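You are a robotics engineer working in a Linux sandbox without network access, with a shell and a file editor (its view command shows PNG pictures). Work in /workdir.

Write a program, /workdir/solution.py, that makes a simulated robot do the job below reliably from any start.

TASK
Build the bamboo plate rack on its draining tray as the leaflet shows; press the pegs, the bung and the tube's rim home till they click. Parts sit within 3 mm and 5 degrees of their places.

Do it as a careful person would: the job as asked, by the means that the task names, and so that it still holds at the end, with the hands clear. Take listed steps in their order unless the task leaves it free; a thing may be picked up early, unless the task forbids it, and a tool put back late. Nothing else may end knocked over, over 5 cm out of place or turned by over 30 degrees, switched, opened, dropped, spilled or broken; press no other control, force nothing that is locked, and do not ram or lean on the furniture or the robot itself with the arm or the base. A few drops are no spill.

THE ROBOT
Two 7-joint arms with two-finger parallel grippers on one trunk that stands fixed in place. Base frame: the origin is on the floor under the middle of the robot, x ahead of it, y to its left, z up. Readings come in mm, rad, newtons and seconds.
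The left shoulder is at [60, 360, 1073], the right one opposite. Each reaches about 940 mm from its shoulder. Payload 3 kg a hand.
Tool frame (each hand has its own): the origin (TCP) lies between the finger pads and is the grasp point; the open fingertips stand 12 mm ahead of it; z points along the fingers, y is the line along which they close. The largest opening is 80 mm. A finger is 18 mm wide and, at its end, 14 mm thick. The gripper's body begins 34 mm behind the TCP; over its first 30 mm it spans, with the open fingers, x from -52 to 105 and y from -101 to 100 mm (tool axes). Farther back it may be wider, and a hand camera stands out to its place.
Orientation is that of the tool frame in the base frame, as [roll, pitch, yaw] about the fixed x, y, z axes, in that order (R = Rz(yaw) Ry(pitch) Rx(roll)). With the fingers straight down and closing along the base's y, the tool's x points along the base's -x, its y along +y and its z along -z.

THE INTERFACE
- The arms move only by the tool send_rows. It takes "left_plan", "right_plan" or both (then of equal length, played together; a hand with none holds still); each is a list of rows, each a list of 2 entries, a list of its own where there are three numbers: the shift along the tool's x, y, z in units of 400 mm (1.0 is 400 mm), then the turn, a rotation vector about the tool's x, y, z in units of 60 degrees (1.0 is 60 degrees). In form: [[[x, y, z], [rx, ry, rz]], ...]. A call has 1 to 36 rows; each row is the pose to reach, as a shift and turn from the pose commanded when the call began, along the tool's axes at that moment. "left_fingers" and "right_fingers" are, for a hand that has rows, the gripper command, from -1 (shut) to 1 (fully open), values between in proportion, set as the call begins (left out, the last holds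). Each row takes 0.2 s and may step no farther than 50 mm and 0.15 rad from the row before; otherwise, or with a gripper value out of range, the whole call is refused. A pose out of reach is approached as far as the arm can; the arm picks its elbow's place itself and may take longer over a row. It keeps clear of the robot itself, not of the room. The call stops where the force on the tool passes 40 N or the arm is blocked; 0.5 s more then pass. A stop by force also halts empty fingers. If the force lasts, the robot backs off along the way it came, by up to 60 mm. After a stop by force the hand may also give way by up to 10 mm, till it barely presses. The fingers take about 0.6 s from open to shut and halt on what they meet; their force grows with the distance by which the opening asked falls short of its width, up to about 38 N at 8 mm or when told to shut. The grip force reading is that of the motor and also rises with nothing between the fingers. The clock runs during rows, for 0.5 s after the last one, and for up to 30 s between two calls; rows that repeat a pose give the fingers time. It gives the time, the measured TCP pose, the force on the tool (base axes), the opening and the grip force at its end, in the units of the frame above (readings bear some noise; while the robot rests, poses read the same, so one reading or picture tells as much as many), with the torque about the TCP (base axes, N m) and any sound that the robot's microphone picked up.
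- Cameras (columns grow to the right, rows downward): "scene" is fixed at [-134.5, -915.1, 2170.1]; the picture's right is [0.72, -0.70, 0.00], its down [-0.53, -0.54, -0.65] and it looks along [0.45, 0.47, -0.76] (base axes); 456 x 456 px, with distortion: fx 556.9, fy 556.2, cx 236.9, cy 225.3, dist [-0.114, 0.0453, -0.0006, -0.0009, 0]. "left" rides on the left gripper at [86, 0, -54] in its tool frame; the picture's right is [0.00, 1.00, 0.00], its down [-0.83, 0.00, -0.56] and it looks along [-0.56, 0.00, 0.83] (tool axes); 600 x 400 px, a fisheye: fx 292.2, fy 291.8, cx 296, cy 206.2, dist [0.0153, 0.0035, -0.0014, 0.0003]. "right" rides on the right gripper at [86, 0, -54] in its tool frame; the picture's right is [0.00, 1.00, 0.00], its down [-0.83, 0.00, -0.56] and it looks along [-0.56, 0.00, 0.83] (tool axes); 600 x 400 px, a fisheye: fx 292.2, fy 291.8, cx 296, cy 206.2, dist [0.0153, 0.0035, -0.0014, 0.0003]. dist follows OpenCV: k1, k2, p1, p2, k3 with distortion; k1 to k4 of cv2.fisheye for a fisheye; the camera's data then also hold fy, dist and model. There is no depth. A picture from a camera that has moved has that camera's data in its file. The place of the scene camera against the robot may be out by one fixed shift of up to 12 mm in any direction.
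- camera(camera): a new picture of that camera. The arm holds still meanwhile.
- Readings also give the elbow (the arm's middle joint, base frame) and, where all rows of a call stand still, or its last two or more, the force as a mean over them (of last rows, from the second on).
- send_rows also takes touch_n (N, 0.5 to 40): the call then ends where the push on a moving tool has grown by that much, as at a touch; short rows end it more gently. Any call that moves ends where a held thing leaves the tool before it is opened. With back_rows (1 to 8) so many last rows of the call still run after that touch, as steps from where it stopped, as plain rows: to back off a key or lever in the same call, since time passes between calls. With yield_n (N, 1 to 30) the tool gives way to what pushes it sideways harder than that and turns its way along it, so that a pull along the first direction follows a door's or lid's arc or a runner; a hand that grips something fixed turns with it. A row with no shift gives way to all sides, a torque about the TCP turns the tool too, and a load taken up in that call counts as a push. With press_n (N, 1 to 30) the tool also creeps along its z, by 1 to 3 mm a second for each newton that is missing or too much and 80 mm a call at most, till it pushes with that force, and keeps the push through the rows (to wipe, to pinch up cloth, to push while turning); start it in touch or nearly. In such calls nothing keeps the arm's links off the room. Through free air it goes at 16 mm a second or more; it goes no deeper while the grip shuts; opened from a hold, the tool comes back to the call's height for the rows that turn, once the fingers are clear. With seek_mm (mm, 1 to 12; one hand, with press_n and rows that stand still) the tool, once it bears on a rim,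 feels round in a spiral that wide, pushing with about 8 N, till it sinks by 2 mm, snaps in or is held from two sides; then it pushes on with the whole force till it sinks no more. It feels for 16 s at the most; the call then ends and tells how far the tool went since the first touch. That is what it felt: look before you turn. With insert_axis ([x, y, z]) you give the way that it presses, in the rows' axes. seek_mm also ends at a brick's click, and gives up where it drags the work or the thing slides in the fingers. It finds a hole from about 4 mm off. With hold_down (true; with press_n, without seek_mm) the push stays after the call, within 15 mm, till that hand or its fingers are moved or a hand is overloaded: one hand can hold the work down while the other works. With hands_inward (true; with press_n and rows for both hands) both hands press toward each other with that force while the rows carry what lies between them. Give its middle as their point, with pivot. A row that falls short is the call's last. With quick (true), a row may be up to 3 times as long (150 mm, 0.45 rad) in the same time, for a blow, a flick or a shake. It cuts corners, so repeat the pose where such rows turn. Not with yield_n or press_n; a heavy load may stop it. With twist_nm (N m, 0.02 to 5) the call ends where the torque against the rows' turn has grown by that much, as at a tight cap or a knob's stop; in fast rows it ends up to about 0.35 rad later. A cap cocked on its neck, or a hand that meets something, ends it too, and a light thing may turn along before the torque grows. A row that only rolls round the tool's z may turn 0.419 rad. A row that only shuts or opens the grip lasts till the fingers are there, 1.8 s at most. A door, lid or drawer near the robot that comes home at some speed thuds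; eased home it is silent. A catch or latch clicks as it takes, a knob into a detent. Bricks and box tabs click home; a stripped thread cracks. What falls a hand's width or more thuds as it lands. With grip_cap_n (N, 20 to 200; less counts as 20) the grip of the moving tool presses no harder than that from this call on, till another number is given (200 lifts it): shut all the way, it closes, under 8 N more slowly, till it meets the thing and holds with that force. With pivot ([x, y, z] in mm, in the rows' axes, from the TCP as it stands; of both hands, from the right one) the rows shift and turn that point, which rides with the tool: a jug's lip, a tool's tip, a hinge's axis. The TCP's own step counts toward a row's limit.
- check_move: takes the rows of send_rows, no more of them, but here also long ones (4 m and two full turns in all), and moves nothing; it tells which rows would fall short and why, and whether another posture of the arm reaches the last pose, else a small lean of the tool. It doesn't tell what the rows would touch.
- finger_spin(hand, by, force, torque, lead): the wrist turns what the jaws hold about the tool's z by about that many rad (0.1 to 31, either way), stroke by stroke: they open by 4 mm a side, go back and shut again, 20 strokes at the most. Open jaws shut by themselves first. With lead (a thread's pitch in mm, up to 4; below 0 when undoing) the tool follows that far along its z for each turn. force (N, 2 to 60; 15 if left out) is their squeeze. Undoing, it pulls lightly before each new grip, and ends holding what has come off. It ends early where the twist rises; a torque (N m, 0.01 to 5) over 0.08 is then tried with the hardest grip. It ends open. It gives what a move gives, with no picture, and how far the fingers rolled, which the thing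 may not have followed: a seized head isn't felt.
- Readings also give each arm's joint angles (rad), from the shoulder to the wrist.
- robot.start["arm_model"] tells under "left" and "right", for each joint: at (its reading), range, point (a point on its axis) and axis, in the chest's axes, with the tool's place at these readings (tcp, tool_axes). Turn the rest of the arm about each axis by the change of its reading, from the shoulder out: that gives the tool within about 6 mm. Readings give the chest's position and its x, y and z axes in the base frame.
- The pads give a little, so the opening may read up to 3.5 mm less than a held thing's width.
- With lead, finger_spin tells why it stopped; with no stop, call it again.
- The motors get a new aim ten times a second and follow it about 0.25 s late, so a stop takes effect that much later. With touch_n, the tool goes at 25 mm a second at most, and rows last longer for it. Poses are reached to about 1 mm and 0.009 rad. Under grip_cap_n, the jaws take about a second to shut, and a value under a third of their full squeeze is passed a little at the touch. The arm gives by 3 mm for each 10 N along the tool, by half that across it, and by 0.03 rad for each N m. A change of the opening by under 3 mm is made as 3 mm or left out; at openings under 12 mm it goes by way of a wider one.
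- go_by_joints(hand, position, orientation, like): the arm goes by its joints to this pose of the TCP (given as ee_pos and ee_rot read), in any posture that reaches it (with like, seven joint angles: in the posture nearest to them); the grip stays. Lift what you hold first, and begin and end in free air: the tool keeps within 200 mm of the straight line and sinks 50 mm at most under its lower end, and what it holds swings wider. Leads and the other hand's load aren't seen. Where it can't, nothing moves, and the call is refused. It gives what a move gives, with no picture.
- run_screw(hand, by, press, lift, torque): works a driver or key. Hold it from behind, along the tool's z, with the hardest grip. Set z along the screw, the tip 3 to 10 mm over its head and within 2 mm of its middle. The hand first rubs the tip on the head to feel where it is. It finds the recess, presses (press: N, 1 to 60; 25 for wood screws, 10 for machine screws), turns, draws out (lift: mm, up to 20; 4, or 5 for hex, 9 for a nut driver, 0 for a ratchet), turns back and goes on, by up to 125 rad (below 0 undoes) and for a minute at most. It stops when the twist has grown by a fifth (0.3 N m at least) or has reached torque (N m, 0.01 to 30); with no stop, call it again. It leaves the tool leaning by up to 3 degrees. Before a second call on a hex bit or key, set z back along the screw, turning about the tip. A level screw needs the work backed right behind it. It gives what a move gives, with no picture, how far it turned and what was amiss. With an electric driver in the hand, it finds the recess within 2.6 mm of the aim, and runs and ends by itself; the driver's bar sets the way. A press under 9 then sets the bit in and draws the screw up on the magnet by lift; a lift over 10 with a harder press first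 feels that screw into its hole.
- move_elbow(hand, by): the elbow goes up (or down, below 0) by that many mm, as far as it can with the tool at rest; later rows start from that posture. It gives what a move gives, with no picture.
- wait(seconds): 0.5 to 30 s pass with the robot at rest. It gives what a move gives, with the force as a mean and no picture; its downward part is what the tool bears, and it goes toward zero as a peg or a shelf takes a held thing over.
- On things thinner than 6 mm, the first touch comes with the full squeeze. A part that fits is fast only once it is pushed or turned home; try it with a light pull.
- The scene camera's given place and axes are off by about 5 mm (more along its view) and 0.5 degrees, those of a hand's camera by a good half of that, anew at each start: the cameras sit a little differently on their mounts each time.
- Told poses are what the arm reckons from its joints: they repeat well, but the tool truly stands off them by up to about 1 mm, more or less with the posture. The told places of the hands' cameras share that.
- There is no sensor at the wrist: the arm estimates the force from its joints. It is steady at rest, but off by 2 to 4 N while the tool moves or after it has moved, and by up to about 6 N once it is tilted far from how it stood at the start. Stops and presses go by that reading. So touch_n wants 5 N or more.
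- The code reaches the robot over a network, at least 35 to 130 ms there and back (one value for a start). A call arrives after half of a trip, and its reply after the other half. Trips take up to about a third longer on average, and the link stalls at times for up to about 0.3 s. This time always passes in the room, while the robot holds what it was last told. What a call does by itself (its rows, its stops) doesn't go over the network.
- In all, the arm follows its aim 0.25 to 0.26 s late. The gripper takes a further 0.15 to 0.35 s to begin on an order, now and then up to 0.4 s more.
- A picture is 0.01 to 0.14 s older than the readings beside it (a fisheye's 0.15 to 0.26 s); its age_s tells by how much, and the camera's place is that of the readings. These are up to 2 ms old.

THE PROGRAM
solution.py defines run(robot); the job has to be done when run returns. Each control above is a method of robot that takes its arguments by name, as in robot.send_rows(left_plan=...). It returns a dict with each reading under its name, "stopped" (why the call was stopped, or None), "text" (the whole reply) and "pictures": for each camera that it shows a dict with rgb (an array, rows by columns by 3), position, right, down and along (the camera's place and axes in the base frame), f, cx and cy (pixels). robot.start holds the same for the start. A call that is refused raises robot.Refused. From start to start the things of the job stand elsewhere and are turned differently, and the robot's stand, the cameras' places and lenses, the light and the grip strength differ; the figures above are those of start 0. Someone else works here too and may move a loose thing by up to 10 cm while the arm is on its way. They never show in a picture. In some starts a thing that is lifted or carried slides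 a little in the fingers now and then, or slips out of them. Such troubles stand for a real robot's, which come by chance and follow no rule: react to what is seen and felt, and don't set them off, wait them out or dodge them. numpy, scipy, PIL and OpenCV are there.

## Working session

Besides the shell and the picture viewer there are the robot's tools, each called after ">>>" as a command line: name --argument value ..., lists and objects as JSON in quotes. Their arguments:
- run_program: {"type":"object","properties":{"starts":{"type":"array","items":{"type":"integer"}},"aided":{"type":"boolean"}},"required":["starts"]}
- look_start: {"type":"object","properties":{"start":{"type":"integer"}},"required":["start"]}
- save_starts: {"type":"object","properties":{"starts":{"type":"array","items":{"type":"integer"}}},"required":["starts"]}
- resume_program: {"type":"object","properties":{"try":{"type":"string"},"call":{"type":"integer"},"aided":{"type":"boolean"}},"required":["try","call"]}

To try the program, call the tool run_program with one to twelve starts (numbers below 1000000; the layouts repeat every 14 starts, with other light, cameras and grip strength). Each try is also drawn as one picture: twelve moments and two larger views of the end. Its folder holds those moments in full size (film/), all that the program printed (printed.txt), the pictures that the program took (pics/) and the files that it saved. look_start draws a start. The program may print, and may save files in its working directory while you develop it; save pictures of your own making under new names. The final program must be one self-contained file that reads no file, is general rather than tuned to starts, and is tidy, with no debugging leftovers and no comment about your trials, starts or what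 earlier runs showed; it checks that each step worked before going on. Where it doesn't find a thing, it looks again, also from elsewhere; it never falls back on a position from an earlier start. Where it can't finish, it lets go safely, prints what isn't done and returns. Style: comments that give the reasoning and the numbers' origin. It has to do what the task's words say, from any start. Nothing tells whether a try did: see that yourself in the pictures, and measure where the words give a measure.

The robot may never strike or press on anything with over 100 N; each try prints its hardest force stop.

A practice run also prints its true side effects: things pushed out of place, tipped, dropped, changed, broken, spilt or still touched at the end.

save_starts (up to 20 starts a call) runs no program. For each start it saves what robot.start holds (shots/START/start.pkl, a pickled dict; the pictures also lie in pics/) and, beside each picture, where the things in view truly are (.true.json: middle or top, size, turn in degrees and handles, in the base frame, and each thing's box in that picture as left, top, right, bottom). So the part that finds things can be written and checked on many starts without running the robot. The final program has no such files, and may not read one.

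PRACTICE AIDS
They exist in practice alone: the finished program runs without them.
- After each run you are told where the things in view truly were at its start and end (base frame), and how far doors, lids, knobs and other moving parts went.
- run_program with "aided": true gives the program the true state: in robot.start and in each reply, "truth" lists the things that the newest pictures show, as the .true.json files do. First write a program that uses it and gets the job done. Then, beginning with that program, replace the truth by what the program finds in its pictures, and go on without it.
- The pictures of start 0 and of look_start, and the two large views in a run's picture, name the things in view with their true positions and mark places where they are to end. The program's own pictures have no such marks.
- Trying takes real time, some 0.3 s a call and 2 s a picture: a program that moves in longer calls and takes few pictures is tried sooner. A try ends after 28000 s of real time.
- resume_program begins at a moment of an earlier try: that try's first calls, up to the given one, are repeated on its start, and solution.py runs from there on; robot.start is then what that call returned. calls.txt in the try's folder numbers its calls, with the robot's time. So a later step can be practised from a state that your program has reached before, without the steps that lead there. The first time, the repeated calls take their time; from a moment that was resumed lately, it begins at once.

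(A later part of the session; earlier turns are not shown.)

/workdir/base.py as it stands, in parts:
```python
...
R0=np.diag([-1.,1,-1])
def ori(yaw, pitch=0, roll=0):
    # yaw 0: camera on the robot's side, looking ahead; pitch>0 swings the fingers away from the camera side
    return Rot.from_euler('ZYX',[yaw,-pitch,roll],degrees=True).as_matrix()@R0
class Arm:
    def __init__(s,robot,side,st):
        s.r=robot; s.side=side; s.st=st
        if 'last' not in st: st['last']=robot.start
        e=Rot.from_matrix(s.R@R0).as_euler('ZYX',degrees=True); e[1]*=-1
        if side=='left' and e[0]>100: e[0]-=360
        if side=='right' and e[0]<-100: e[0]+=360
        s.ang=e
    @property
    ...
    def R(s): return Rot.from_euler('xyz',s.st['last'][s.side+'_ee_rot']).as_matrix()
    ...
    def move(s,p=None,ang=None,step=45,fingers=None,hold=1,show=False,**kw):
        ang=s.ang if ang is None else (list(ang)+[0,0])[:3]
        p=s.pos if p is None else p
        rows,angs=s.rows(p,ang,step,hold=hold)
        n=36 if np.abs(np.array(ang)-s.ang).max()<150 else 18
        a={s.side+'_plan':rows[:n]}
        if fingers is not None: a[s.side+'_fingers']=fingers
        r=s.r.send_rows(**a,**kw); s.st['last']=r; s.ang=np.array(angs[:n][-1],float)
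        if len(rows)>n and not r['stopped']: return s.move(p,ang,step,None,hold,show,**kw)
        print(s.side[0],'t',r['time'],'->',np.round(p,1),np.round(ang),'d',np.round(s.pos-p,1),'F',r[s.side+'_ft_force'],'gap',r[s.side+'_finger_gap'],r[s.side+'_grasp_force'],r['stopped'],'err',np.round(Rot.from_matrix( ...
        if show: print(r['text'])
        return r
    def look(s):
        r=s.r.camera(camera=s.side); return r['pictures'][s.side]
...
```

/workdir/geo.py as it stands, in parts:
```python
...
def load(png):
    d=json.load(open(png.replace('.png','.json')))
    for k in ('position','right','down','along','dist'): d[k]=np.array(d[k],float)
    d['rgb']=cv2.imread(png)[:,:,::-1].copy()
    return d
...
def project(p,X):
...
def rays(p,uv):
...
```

View /workdir/tmp/a.png

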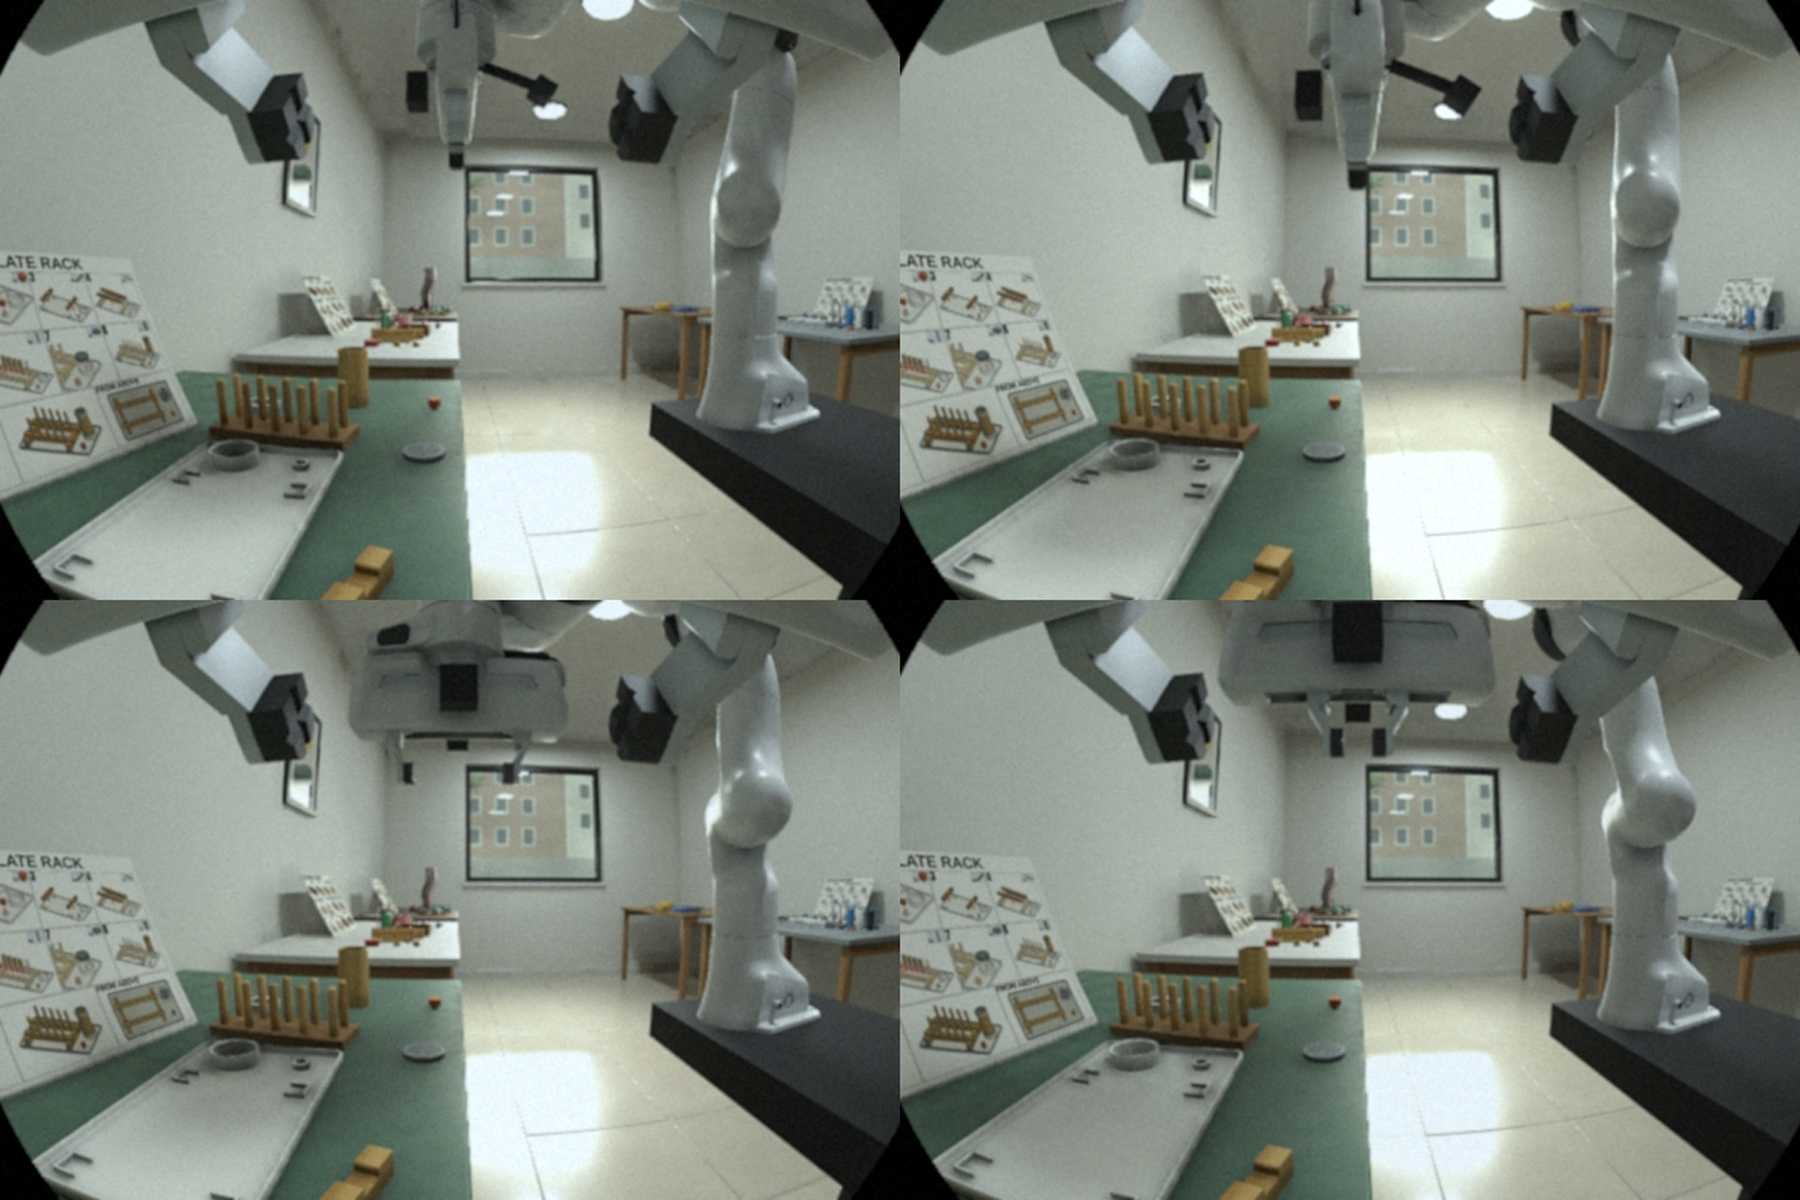

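```bash
cd /workdir; cat >> geo.py <<'E'
def plane(p,o,eu,ev,u0,u1,v0,v1,res,grid=0):
    """picture of the plane o+u*eu+v*ev; u to the right, v up"""
    us=np.arange(u0,u1,res); vs=np.arange(v1,v0,-res)
    U,V=np.meshgrid(us,vs)
    X=np.array(o,float)+U[...,None]*np.array(eu,float)+V[...,None]*np.array(ev,float)
    uv=project(p,X).astype(np.float32)
    im=cv2.remap(p['rgb'],uv[...,0],uv[...,1],cv2.INTER_CUBIC)[:,:,::-1].copy()
    if grid:
        for u in np.arange(np.ceil(u0/grid)*grid,u1,grid):
            for v in np.arange(np.ceil(v0/grid)*grid,v1,grid):
                cv2.circle(im,(int(round((u-u0)/res)),int(round((v1-v)/res))),3 if u==0 or v==0 else 1,(0,0,255),-1)
    return im
E
python3 - <<'E'
from geo import *
P='runs/004_start1/pics/'
a=plane(load(P+'006_left.png'),[520,-120,1060],[-1,0,0],[0,0,1],-80,120,-30,130,0.33,10)
b=plane(load(P+'011_left.png'),[520,-60,1060],[-1,0,0],[0,0,1],-120,120,-30,130,0.33,10)
top=np.hstack([a,b]); top=np.clip(top*1.4,0,255).astype(np.uint8)
o=np.array([948,-378,740.]); eu=np.array([48,444,0.]); eu/=np.linalg.norm(eu); ev=np.array([190,-20,215.]); ev-=eu*(ev@eu); ev/=np.linalg.norm(ev)
c=plane(load(P+'018_left.png'),o,-eu,ev,-470,-200,0,330,0.405)
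d=plane(load(P+'024_right.png'),o,-eu,ev,-250,20,0,330,0.405)
bot=np.hstack([c,d]); w=min(top.shape[1],bot.shape[1])
cv2.imwrite('tmp/a.png',np.vstack([top[:,:w],bot[:,:w]]))
E
```

```text
(no output)
```

View /workdir/tmp/a.png

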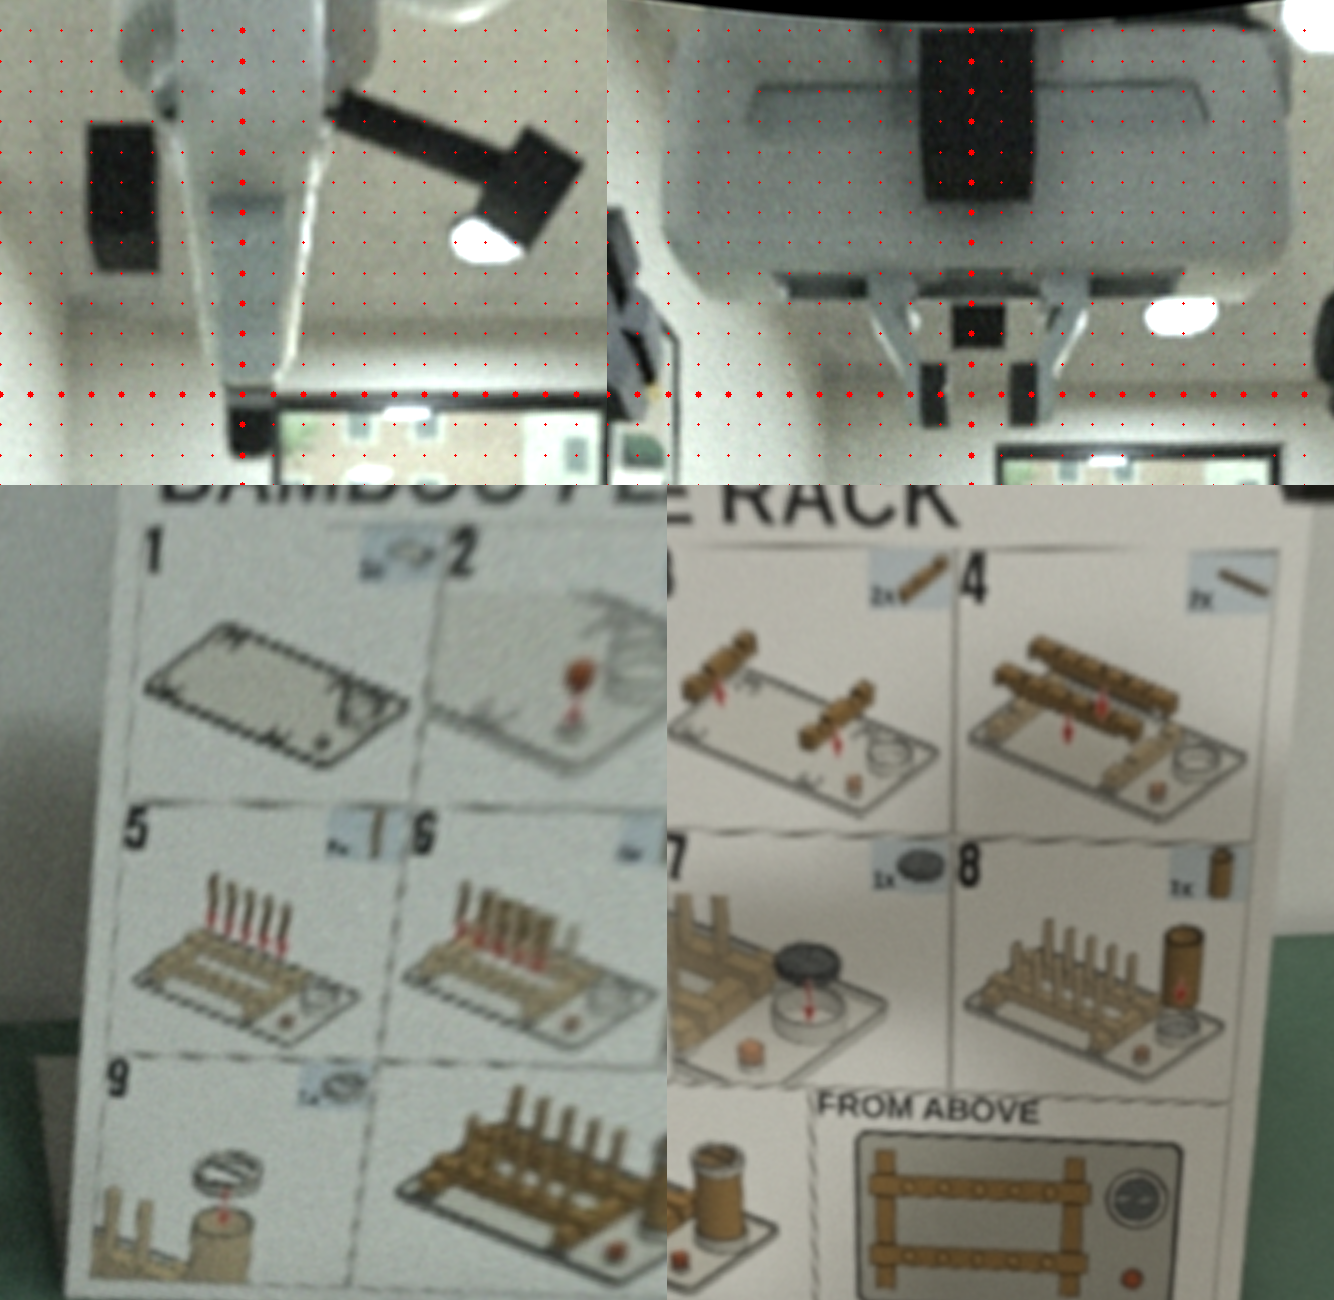

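```bash
cd /workdir; python3 - <<'E'
s=open('base.py').read()
s=s.replace("class Arm:","""def slack(side,p,R):
    r=np.array(p,float)-[60,360 if side=='left' else -360,1073]; a=r@R[:,2]; b=np.sqrt(r@r-a*a)
    return 719.3-np.hypot(a-207,b-88)
class Arm:""")
s=s.replace("        rows,angs=s.rows(p,ang,step,hold=hold)\n","""        if slack(s.side,p,ori(*ang))<1: print('OUT OF REACH',p,ang,slack(s.side,p,ori(*ang))); return s.st['last']
        e=Rot.from_matrix(s.R@R0).as_euler('ZYX',degrees=True); e[1]*=-1; e[0]+=360*np.round((s.ang[0]-e[0])/360); s.ang=e
        rows,angs=s.rows(p,ang,step,hold=hold)
""")
s=s.replace("n=36 if np.abs(np.array(ang)-s.ang).max()<150 else 18","n=36 if np.abs(np.array(ang)-s.ang).max()<150 else 16")
open('base.py','w').write(s)
E
cat base.py > solution.py; cat >> solution.py <<'E'
def run(robot):
    st={}; L=Arm(robot,'left',st); R=Arm(robot,'right',st)
    L.move([500,450,1050],[0,0])
    R.move([650,-250,950],[0,0])
    R.move([680,-200,900],[0,-15]); R.look()
    R.move([690,-130,880],[45,0]); R.look()
    R.move([700,-150,900],[90,0]); R.look()
    R.move([700,-150,900],[180,0]); R.look()
    R.move([720,-160,900],[180,-34]); R.look()
    R.move([780,-200,830],[180,-34]); R.look()
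    R.move([700,-200,820],[180,-34]); R.look()
    R.move([690,-140,800],[180,-34]); R.look()
    R.move([690,-60,850],[180,-34]); R.look()
    R.move([690,-60,980],[180,-34]); R.look()
    R.move([740,-340,930],[180,-34]); R.look()
    R.move([780,-460,920],[180,-34]); R.look()
    R.move([845,-455,830],[180,-34]); R.look()
    R.move([800,-455,800],[180,-34]); R.look()
    R.move([780,-460,950],[180,-34])
    R.move([680,-525,930],[180,-34]); R.look()
    R.move([560,-470,950],[180,0])
    R.move([570,-450,950],[0,0]); R.look()
    R.move([545,-520,800],[0,0]); R.look()
    R.move([500,-520,780],[0,30]); R.look()
    R.move([500,-520,900],[0,30])
    R.move([540,-290,900],[0,30])
    R.move([500,-290,780],[0,30]); R.look()
    R.move([520,-335,800],[0,45]); R.look()
    R.move([520,-335,950],[0,0])
    R.move([450,-500,1000],[0,0])
    L.move([600,100,900],[0,0]);L.look()
    L.move([597,28,830],[-15,-30]);L.look()
    L.move([530,40,790],[-15,30]);L.look()
    L.move([530,40,900],[-15,30])
    L.move([740,250,900],[-98,0])
    L.move([760,260,790],[-98,10]);L.look()
    L.move([760,200,850],[-98,-25]);L.look()
    L.move([760,200,900],[-180,-30]);L.look()
    L.move([600,300,1000],[0,0])
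E
```

```text
(no output)
```

>>> run_program --starts '[1]'

```text
start 1: the program ran to its end; ended at 80 s after 65 calls; force stops 0; side effects: none; picture: runs/006_start1/film.png
truly, at the start (base frame, mm): draining tray middle [749.0, -100.0, 751.0], turned -88.0 degrees; rack foot middle [597.0, 28.0, 752.0], turned -105.0 degrees; rack rail middle [793.0, 184.0, 751.0], turned -8.0 degrees; rack foot middle [735.0, 126.0, 752.0], turned 2.0 degrees; rack rail middle [888.0, 377.0, 751.0], turned -147.0 degrees; drain sieve middle [562.0, -290.0, 744.0], turned -8.0 degrees; chopstick tube middle [705.0, -525.0, 792.0], turned -17.0 degrees; rack peg middle [684.0, -311.0, 784.0], turned -95.0 degrees; rack peg middle [728.0, -315.0, 784.0], turned -95.0 degrees; rack peg middle [772.0, -318.0, 784.0], turned -95.0 degrees; rack peg middle [816.0, -322.0, 784.0], turned -95.0 degrees; rack peg middle [860.0, -326.0, 784.0], turned -95.0 degrees; rack peg middle [681.0, -355.0, 784.0], turned -95.0 degrees; rack peg middle [725.0, -359.0, 784.0], turned -95.0 degrees; rack peg middle [769.0, -362.0, 784.0], turned -95.0 degrees; rack peg middle [812.0, -366.0, 784.0], turned -95.0 degrees
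truly, at the end (base frame, mm): draining tray middle [749.0, -100.0, 751.0], turned -88.0 degrees; rack foot middle [597.0, 28.0, 752.0], turned -105.0 degrees; rack rail middle [793.0, 184.0, 751.0], turned -8.0 degrees; rack foot middle [735.0, 126.0, 752.0], turned 2.0 degrees; rack rail middle [888.0, 377.0, 751.0], turned -147.0 degrees; drain sieve middle [562.0, -290.0, 744.0], turned -8.0 degrees; chopstick tube middle [705.0, -525.0, 792.0], turned -17.0 degrees; rack peg middle [684.0, -311.0, 784.0], turned -95.0 degrees; rack peg middle [728.0, -315.0, 784.0], turned -95.0 degrees; rack peg middle [772.0, -318.0, 784.0], turned -95.0 degrees; rack peg middle [816.0, -322.0, 784.0], turned -95.0 degrees; rack peg middle [860.0, -326.0, 784.0], turned -95.0 degrees; rack peg middle [681.0, -355.0, 784.0], turned -95.0 degrees; rack peg middle [725.0, -359.0, 784.0], turned -95.0 degrees; rack peg middle [769.0, -362.0, 784.0], turned -96.0 degrees; rack peg middle [812.0, -366.0, 784.0], turned -95.0 degrees
0.2, 0.5] gap 79.9 0.1 None err [0.003 0.003 0.005] 
r t 33.3 -> [ 680 -525  930] [180 -34   0] d [ 0.2 -0.4  0.6] F [0.6, 0.4, 0.2] gap 79.9 0.0 None err [ 0.001 -0.005 -0.003] 
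r t 35.1 -> [ 560 -470  950] [180   0   0] d [ 0.2  0.1 -0.7] F [0.7, -0.9, 0.9] gap 79.9 0.0 None err [0.    0.005 0.005] 
r t 41.3 -> [ 570 -450  950] [0 0 0] d [ 0.3  0.3 -0.1] F [0.1, 0.0, 2.3] gap 79.9 0.0 None err [ 0.005  0.002 -0.009] 
r t 43.0 -> [ 545 -520  800] [0 0 0] d [-0.6  0.9 -0.1] F [0.3, -0.4, -0.7] gap 79.9 0.1 None err [-0.    -0.004 -0.002] 
r t 45.0 -> [ 500 -520  780] [ 0 30  0] d [ 0.5 -0.7  1. ] F [0.5, 0.9, 0.9] gap 79.9 0.1 None err [-0.003 -0.002 -0.   ] 
r t 47.1 -> [ 500 -520  900] [ 0 30  0] d [-0.4  0.4 -0.7] F [0.4, 0.5, 0.9] gap 79.9 0.0 None err [0.003 0.001 0.008] 
r t 49.1 -> [ 540 -290  900] [ 0 30  0] d [-2.   0.3  0.2] F [-1.0, -1.6, -0.3] gap 79.9 0.1 None err [ 0.003  0.001 -0.002] 
r t 50.8 -> [ 500 -290  780] [ 0 30  0] d [ 5.   0.3 14.5] F [1.0, -0.3, -0.1] gap 79.9 0.0 None err [-0.006  0.    -0.005] 
r t 51.7 -> [ 520 -335  800] [ 0 45  0] d [-15.   45.4  -5.5] F [0.9, -0.3, 0.3] gap 79.9 0.1 None err [-0.004 -0.261 -0.005] 
r t 53.5 -> [ 520 -335  950] [0 0 0] d [0.1 0.6 0.9] F [1.5, 0.6, 0.3] gap 79.9 0.0 None err [-0.002 -0.002 -0.002] 
r t 55.2 -> [ 450 -500 1000] [0 0 0] d [-0.7 -0.1  0.1] F [1.6, 0.8, 0.1] gap 79.9 0.0 None err [ 0.006 -0.     0.002] 
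l t 57.8 -> [600 100 900] [0 0 0] d [-0.2 -0.2 -0.4] F [-0.9, 0.7, -0.5] gap 79.9 0.0 None err [-0.002 -0.002  0.001] 
l t 59.6 -> [597  28 830] [-15 -30   0] d [ 0.7  0.  -0.2] F [0.2, 1.1, 1.0] gap 79.9 0.0 None err [-0.003  0.    -0.   ] 
l t 62.2 -> [530  40 790] [-15  30   0] d [0.3 0.1 0.3] F [1.7, 0.7, 0.6] gap 79.9 0.0 None err [0.005 0.    0.003] 
l t 63.6 -> [530  40 900] [-15  30   0] d [-0.6  0.2 -0.3] F [0.2, 0.5, 0.3] gap 79.9 0.1 None err [ 0.003  0.001 -0.005] 
l t 66.9 -> [740 250 900] [-98   0   0] d [0.8 0.5 0.7] F [-1.1, 0.6, 0.4] gap 79.9 0.1 None err [-0.007 -0.001  0.003] 
l t 68.2 -> [760 260 790] [-98  10   0] d [ 0.1 -1.2  0.3] F [2.0, -0.6, -0.9] gap 79.9 0.0 None err [ 0.004  0.003 -0.002] 
l t 70.2 -> [760 200 850] [-98 -25   0] d [ 0.2 -0.6  0.4] F [-1.2, 0.0, -0.8] gap 79.9 0.0 None err [ 0.001 -0.005  0.003] 
l t 73.2 -> [760 200 900] [-180  -30    0] d [-0.1  0.   0.1] F [1.9, 1.3, -0.8] gap 79.9 0.1 None err [-0.003  0.008 -0.002] 
l t 79.6 -> [ 600  300 1000] [0 0 0] d [ 0.2  0.3 -0.2] F [1.6, 2.1, 0.7] gap 79.9 0.1 None err [0.002 0.003 0.004]
```

```bash
cd /workdir; ls runs/006_start1/pics/*.png | xargs -n1 basename | tr '\n' ' '; head -16 runs/006_start1/printed.txt | cut -c1-150; cat >> geo.py <<'E'
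def montage(ims,cols,out='tmp/a.png',scale=1):
    h=max(i.shape[0] for i in ims); w=max(i.shape[1] for i in ims)
    ims=[np.pad(i,((0,h-i.shape[0]),(0,w-i.shape[1]),(0,0))) for i in ims]
    while len(ims)%cols: ims.append(ims[0]*0)
    m=np.vstack([np.hstack(ims[i:i+cols]) for i in range(0,len(ims),cols)])
    if scale!=1: m=cv2.resize(m,None,fx=scale,fy=scale,interpolation=cv2.INTER_CUBIC if scale>1 else cv2.INTER_AREA)
    cv2.imwrite(out,m)
def sheet(files,cols=4,scale=0.75,out='tmp/a.png'):
    ims=[]
    for f in files:
        im=cv2.imread(f)
        if 'scene' not in f: im=im[::-1,::-1].copy()
        cv2.putText(im,f.split('/')[-1][:-4],(5,22),0,0.7,(0,0,255),2); ims.append(im)
    montage(ims,cols,out,scale)
E
python3 -c "
from geo import *
import glob
sheet(sorted(glob.glob('runs/006_start1/pics/*.png'))[3:],5,0.6)"
```

```text
000_left.png 000_right.png 000_scene.png 005_right.png 007_right.png 010_right.png 012_right.png 015_right.png 017_right.png 019_right.png 021_right.png 024_right.png 026_right.png 028_right.png 031_right.png 033_right.png 035_right.png 039_right.png 044_right.png 046_right.png 049_right.png 054_right.png 056_right.png 061_left.png 063_left.png 065_left.png 070_left.png 073_left.png 075_left.png l t 2.5 -> [ 500  450 1050] [0 0 0] d [-0.3  0.3  0.3] F [-0.3, 1.1, 0.3] gap 79.9 0.2 None err [ 0.    -0.     0.001] 
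r t 6.0 -> [ 650 -250  950] [0 0 0] d [ 0.1 -0.4 -0.2] F [0.5, 0.8, 1.3] gap 79.9 0.0 None err [ 0.001  0.    -0.001] 
r t 7.4 -> [ 680 -200  900] [  0 -15   0] d [-0.1 -0.2  0.2] F [-0.4, -2.1, 0.4] gap 79.9 0.0 None err [ 0.003 -0.002  0.001] 
r t 9.8 -> [ 690 -130  880] [45  0  0] d [0.4 0.  0.1] F [0.1, -0.2, 0.5] gap 79.9 0.2 None err [-0.001  0.    -0.002] 
r t 11.8 -> [ 700 -150  900] [90  0  0] d [0.2 0.1 0.5] F [-0.8, 0.0, 0.9] gap 79.9 0.0 None err [0.    0.006 0.003] 
r t 15.2 -> [ 700 -150  900] [180   0   0] d [-0.5 -0.2 -0.1] F [0.2, -0.2, -0.4] gap 79.9 0.2 None err [ 0.    -0.007 -0.002] 
r t 17.0 -> [ 720 -160  900] [180 -34   0] d [ 0.6 -0.4 -0.1] F [0.4, 0.7, 1.3] gap 79.9 0.1 None err [-0.007  0.004  0.002] 
r t 18.4 -> [ 780 -200  830] [180 -34   0] d [-0.4 -0.3  0.1] F [0.8, 1.6, 0.3] gap 79.9 0.0 None err [0.003 0.001 0.   ] 
r t 19.6 -> [ 700 -200  820] [180 -34   0] d [0.1 0.5 0. ] F [1.1, 1.0, -0.8] gap 79.9 0.1 None err [0.003 0.002 0.002] 
r t 20.8 -> [ 690 -140  800] [180 -34   0] d [-0.5  0.1  0.2] F [1.9, -0.3, 0.1] gap 79.9 0.0 None err [ 0.001 -0.001  0.001] 
r t 22.2 -> [690 -60 850] [180 -34   0] d [ 0.2 -0.2  0.1] F [-0.6, 0.6, 1.5] gap 79.9 0.1 None err [ 0.001 -0.001  0.001] 
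r t 23.6 -> [690 -60 980] [180 -34   0] d [-0.3 -0.4  0.4] F [0.8, 2.4, 0.2] gap 79.9 0.1 None err [-0.007 -0.002 -0.002] 
r t 26.0 -> [ 740 -340  930] [180 -34   0] d [ 0.7 -0.7  1.2] F [0.1, 0.6, -0.1] gap 79.9 0.1 None err [ 0.001  0.006 -0.006] 
r t 27.4 -> [ 780 -460  920] [180 -34   0] d [-0.9 -0.6 -0.6] F [1.1, 1.0, 1.9] gap 79.9 0.1 None err [-0.003 -0.003  0.007] 
r t 29.1 -> [ 845 -455  830] [180 -34   0] d [0.8 1.2 0.1] F [0.3, 0.2, 0.8] gap 79.9 0.1 None err [ 0.003  0.001 -0.005] 
r t 30.4 -> [ 800 -455  800] [180 -34   0] d [-1.1 -1.3  2.3] F [0.2, -0.3, 5.1] gap 79.9 0.0 None err [-0.005  0.001 -0.002] 
```

View /workdir/tmp/a.png

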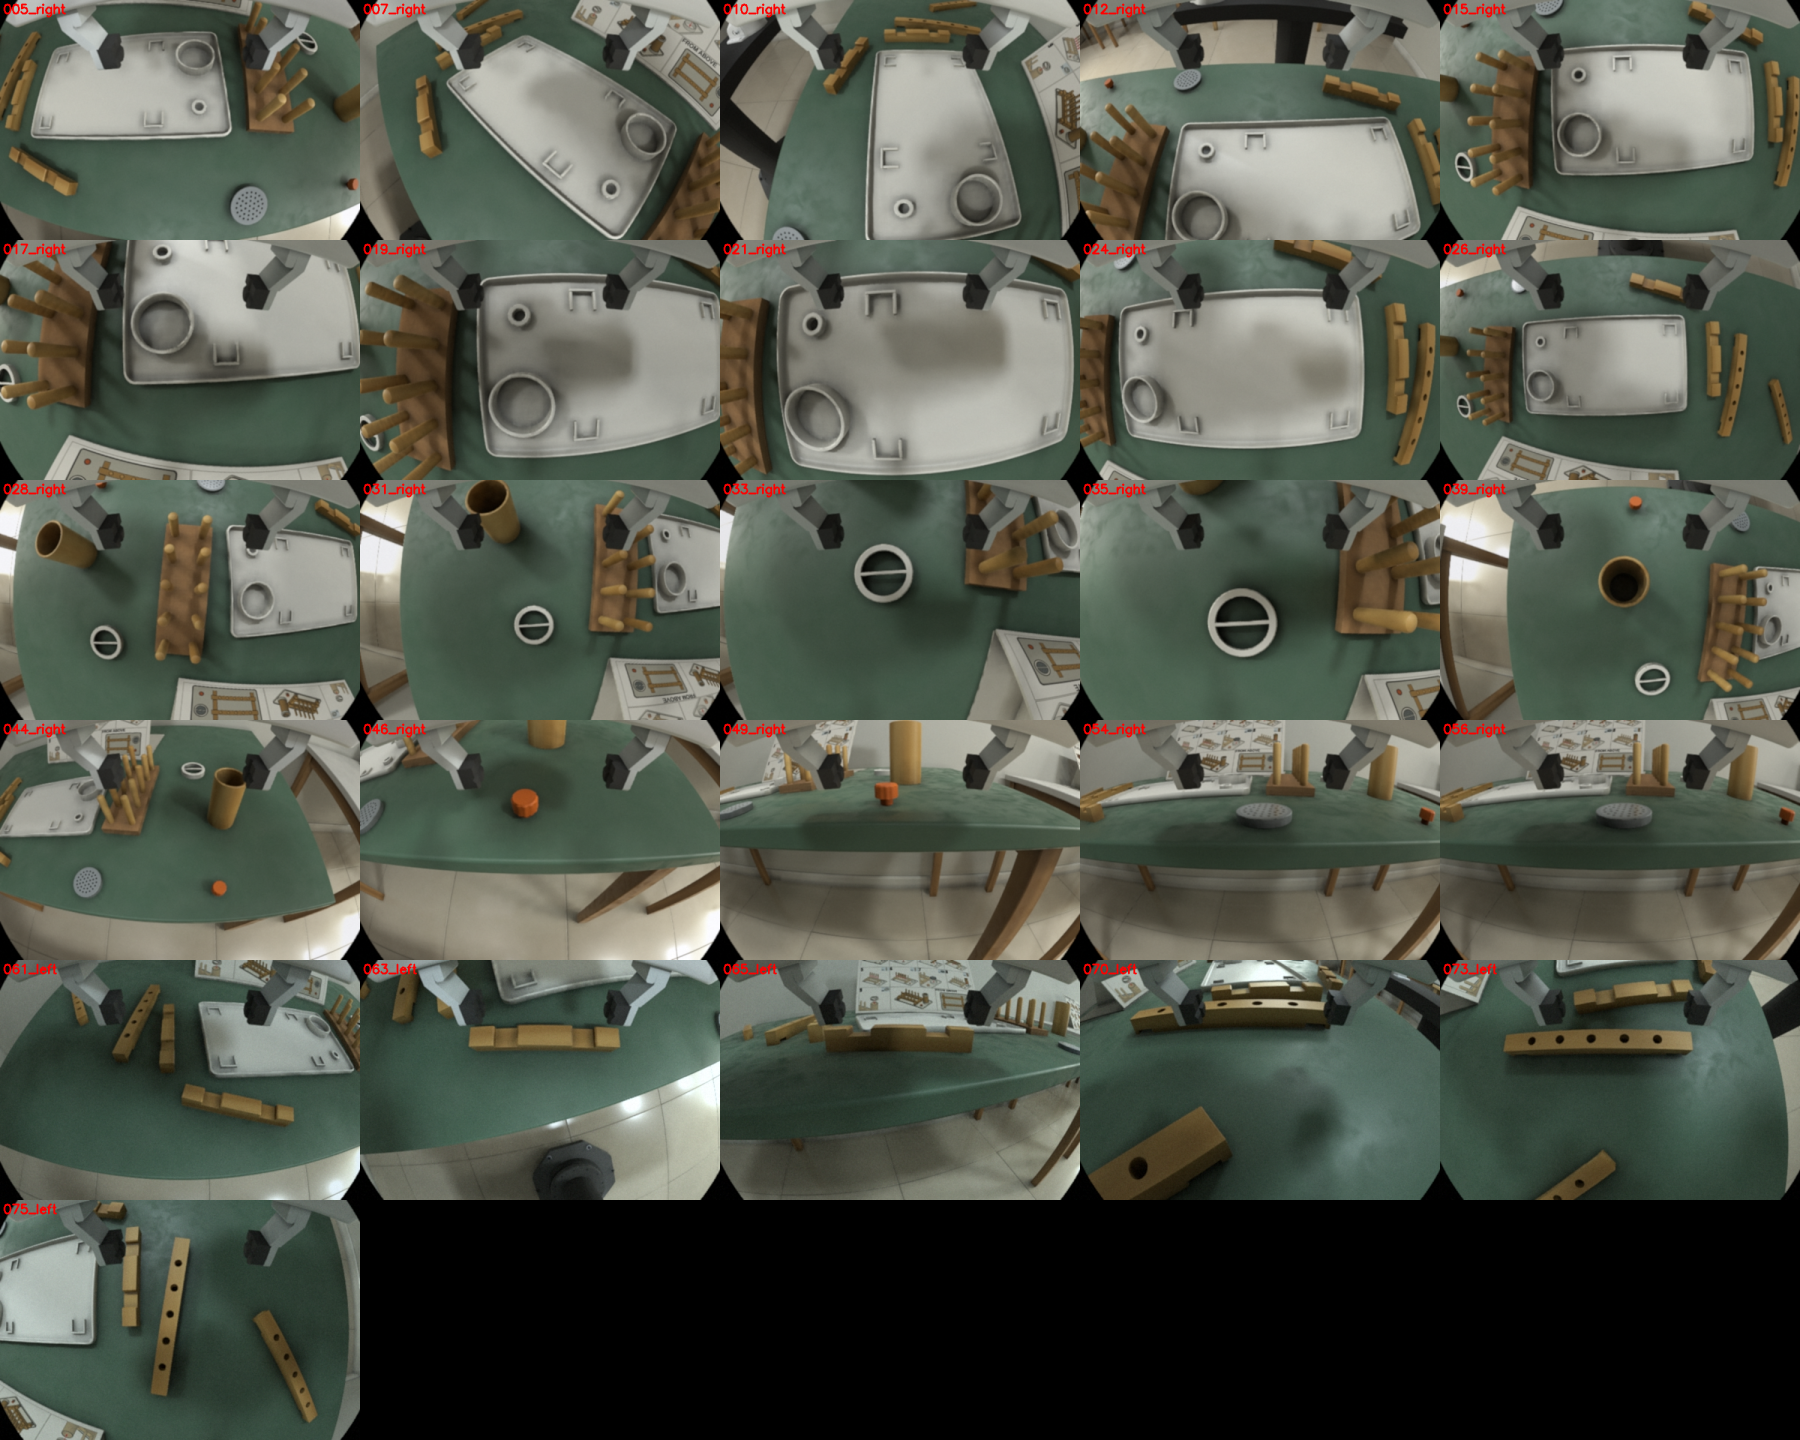

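```bash
cd /workdir; python3 - <<'E'
from geo import *
P='runs/006_start1/pics/'
def fr(yaw): 
    a=np.radians(yaw); return np.array([np.cos(a),np.sin(a),0]),np.array([-np.sin(a),np.cos(a),0])
eu,ev=fr(-88)
a=plane(load(P+'015_right.png'),[749,-100,750],eu,ev,-180,180,-110,110,0.25,10)
eu,ev=fr(-8)
b=plane(load(P+'075_left.png'),[793,184,762],eu,ev,-180,180,-80,30,0.25,10)
montage([a,b],1)
m=cv2.imread('tmp/a.png'); cv2.imwrite('tmp/a.png',m[:880+440])
E
```

```text
(no output)
```

View /workdir/tmp/a.png

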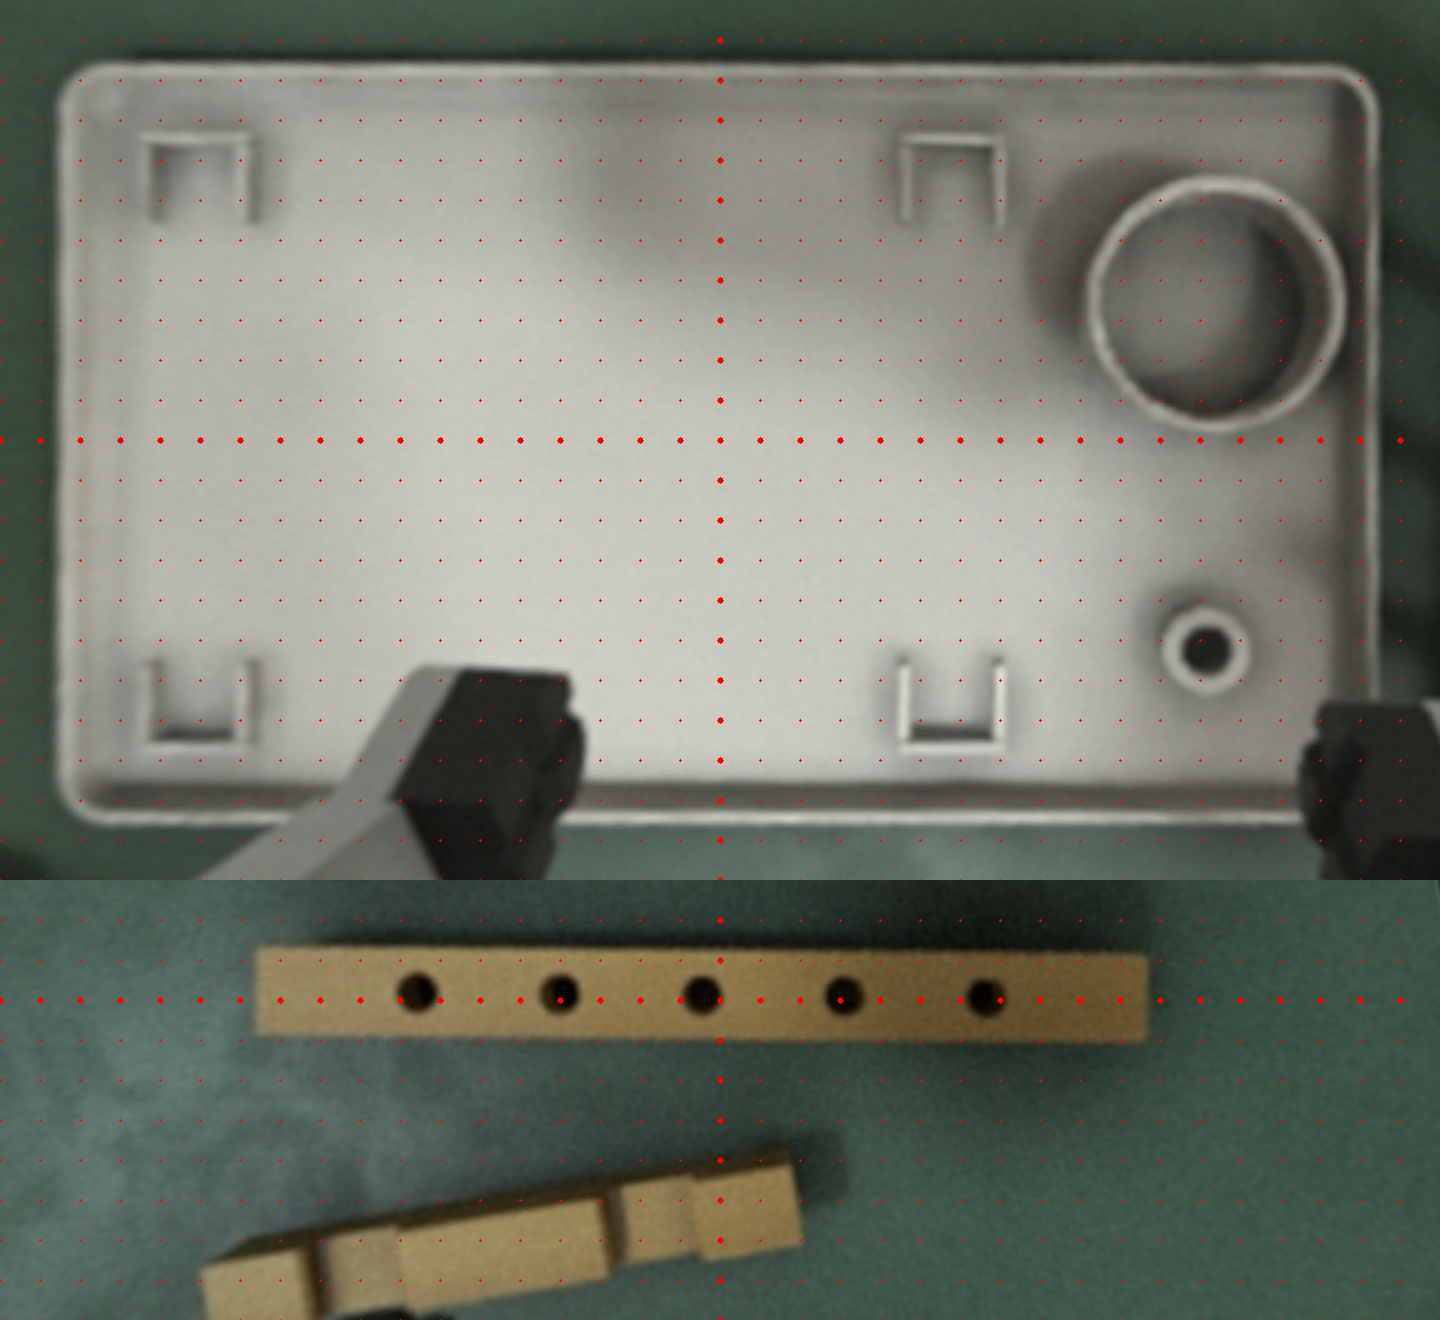

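```bash
cd /workdir; python3 - <<'E'
from geo import *
P='runs/006_start1/pics/'
def fr(yaw): 
    a=np.radians(yaw); return np.array([np.cos(a),np.sin(a),0]),np.array([-np.sin(a),np.cos(a),0])
Z=[0,0,1]
eu,ev=fr(-105)
a=plane(load(P+'065_left.png'),np.array([597,28,740])-10*ev,eu,Z,-90,90,-10,40,0.125,10)
eu,ev=fr(-8)
b=plane(load(P+'070_left.png'),np.array([793,184,740])+11*ev,-eu,Z,-130,130,-10,40,0.18,10)
br=lambda i:np.clip(i*1.8,0,255).astype(np.uint8)
p=load(P+'046_right.png'); R,G,B=[p['rgb'][...,i].astype(int) for i in range(3)]
def cen(p):
    R,G,B=[p['rgb'][...,i].astype(int) for i in range(3)]
    m=(R>1.9*G)&(R>60); n,l,st,c=cv2.connectedComponentsWithStats(m.astype(np.uint8)); i=1+st[1:,4].argmax(); return c[i]
A=np.zeros((3,3));bb=np.zeros(3)
for n in ('046','049','044','039'):
    q=load(P+n+'_right.png'); d=rays(q,cen(q))[0]; M=np.eye(3)-np.outer(d,d); A+=M; bb+=M@q['position']
X=np.linalg.solve(A,bb); print('bung',X)
c=plane(load(P+'049_right.png'),[X[0],X[1],740],[0,-1,0],Z,-22,22,-10,35,0.125,5)
d=plane(load(P+'054_right.png'),[562,-290,740],[0,-1,0],Z,-35,35,-15,30,0.125,5)
q=load(P+'035_right.png'); 
e=plane(q,[864,-457,756],[0,-1,0],[1,0,0],-45,45,-45,45,0.17,5)
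f=plane(load('runs/003_start1/pics/032_right.png'),[864,-457,756],[0,-1,0],[1,0,0],-45,45,-55,35,0.17,5)
def pad(i,w=1450): return np.pad(i,((0,0),(0,w-i.shape[1]),(0,0)))
cv2.imwrite('tmp/a.png',np.vstack([pad(br(a)),pad(br(b)),pad(np.hstack([c,d])),pad(np.hstack([e,f]))]))
E
```

```text
bung [ 562.65803255 -506.38200185  749.33093649]
```

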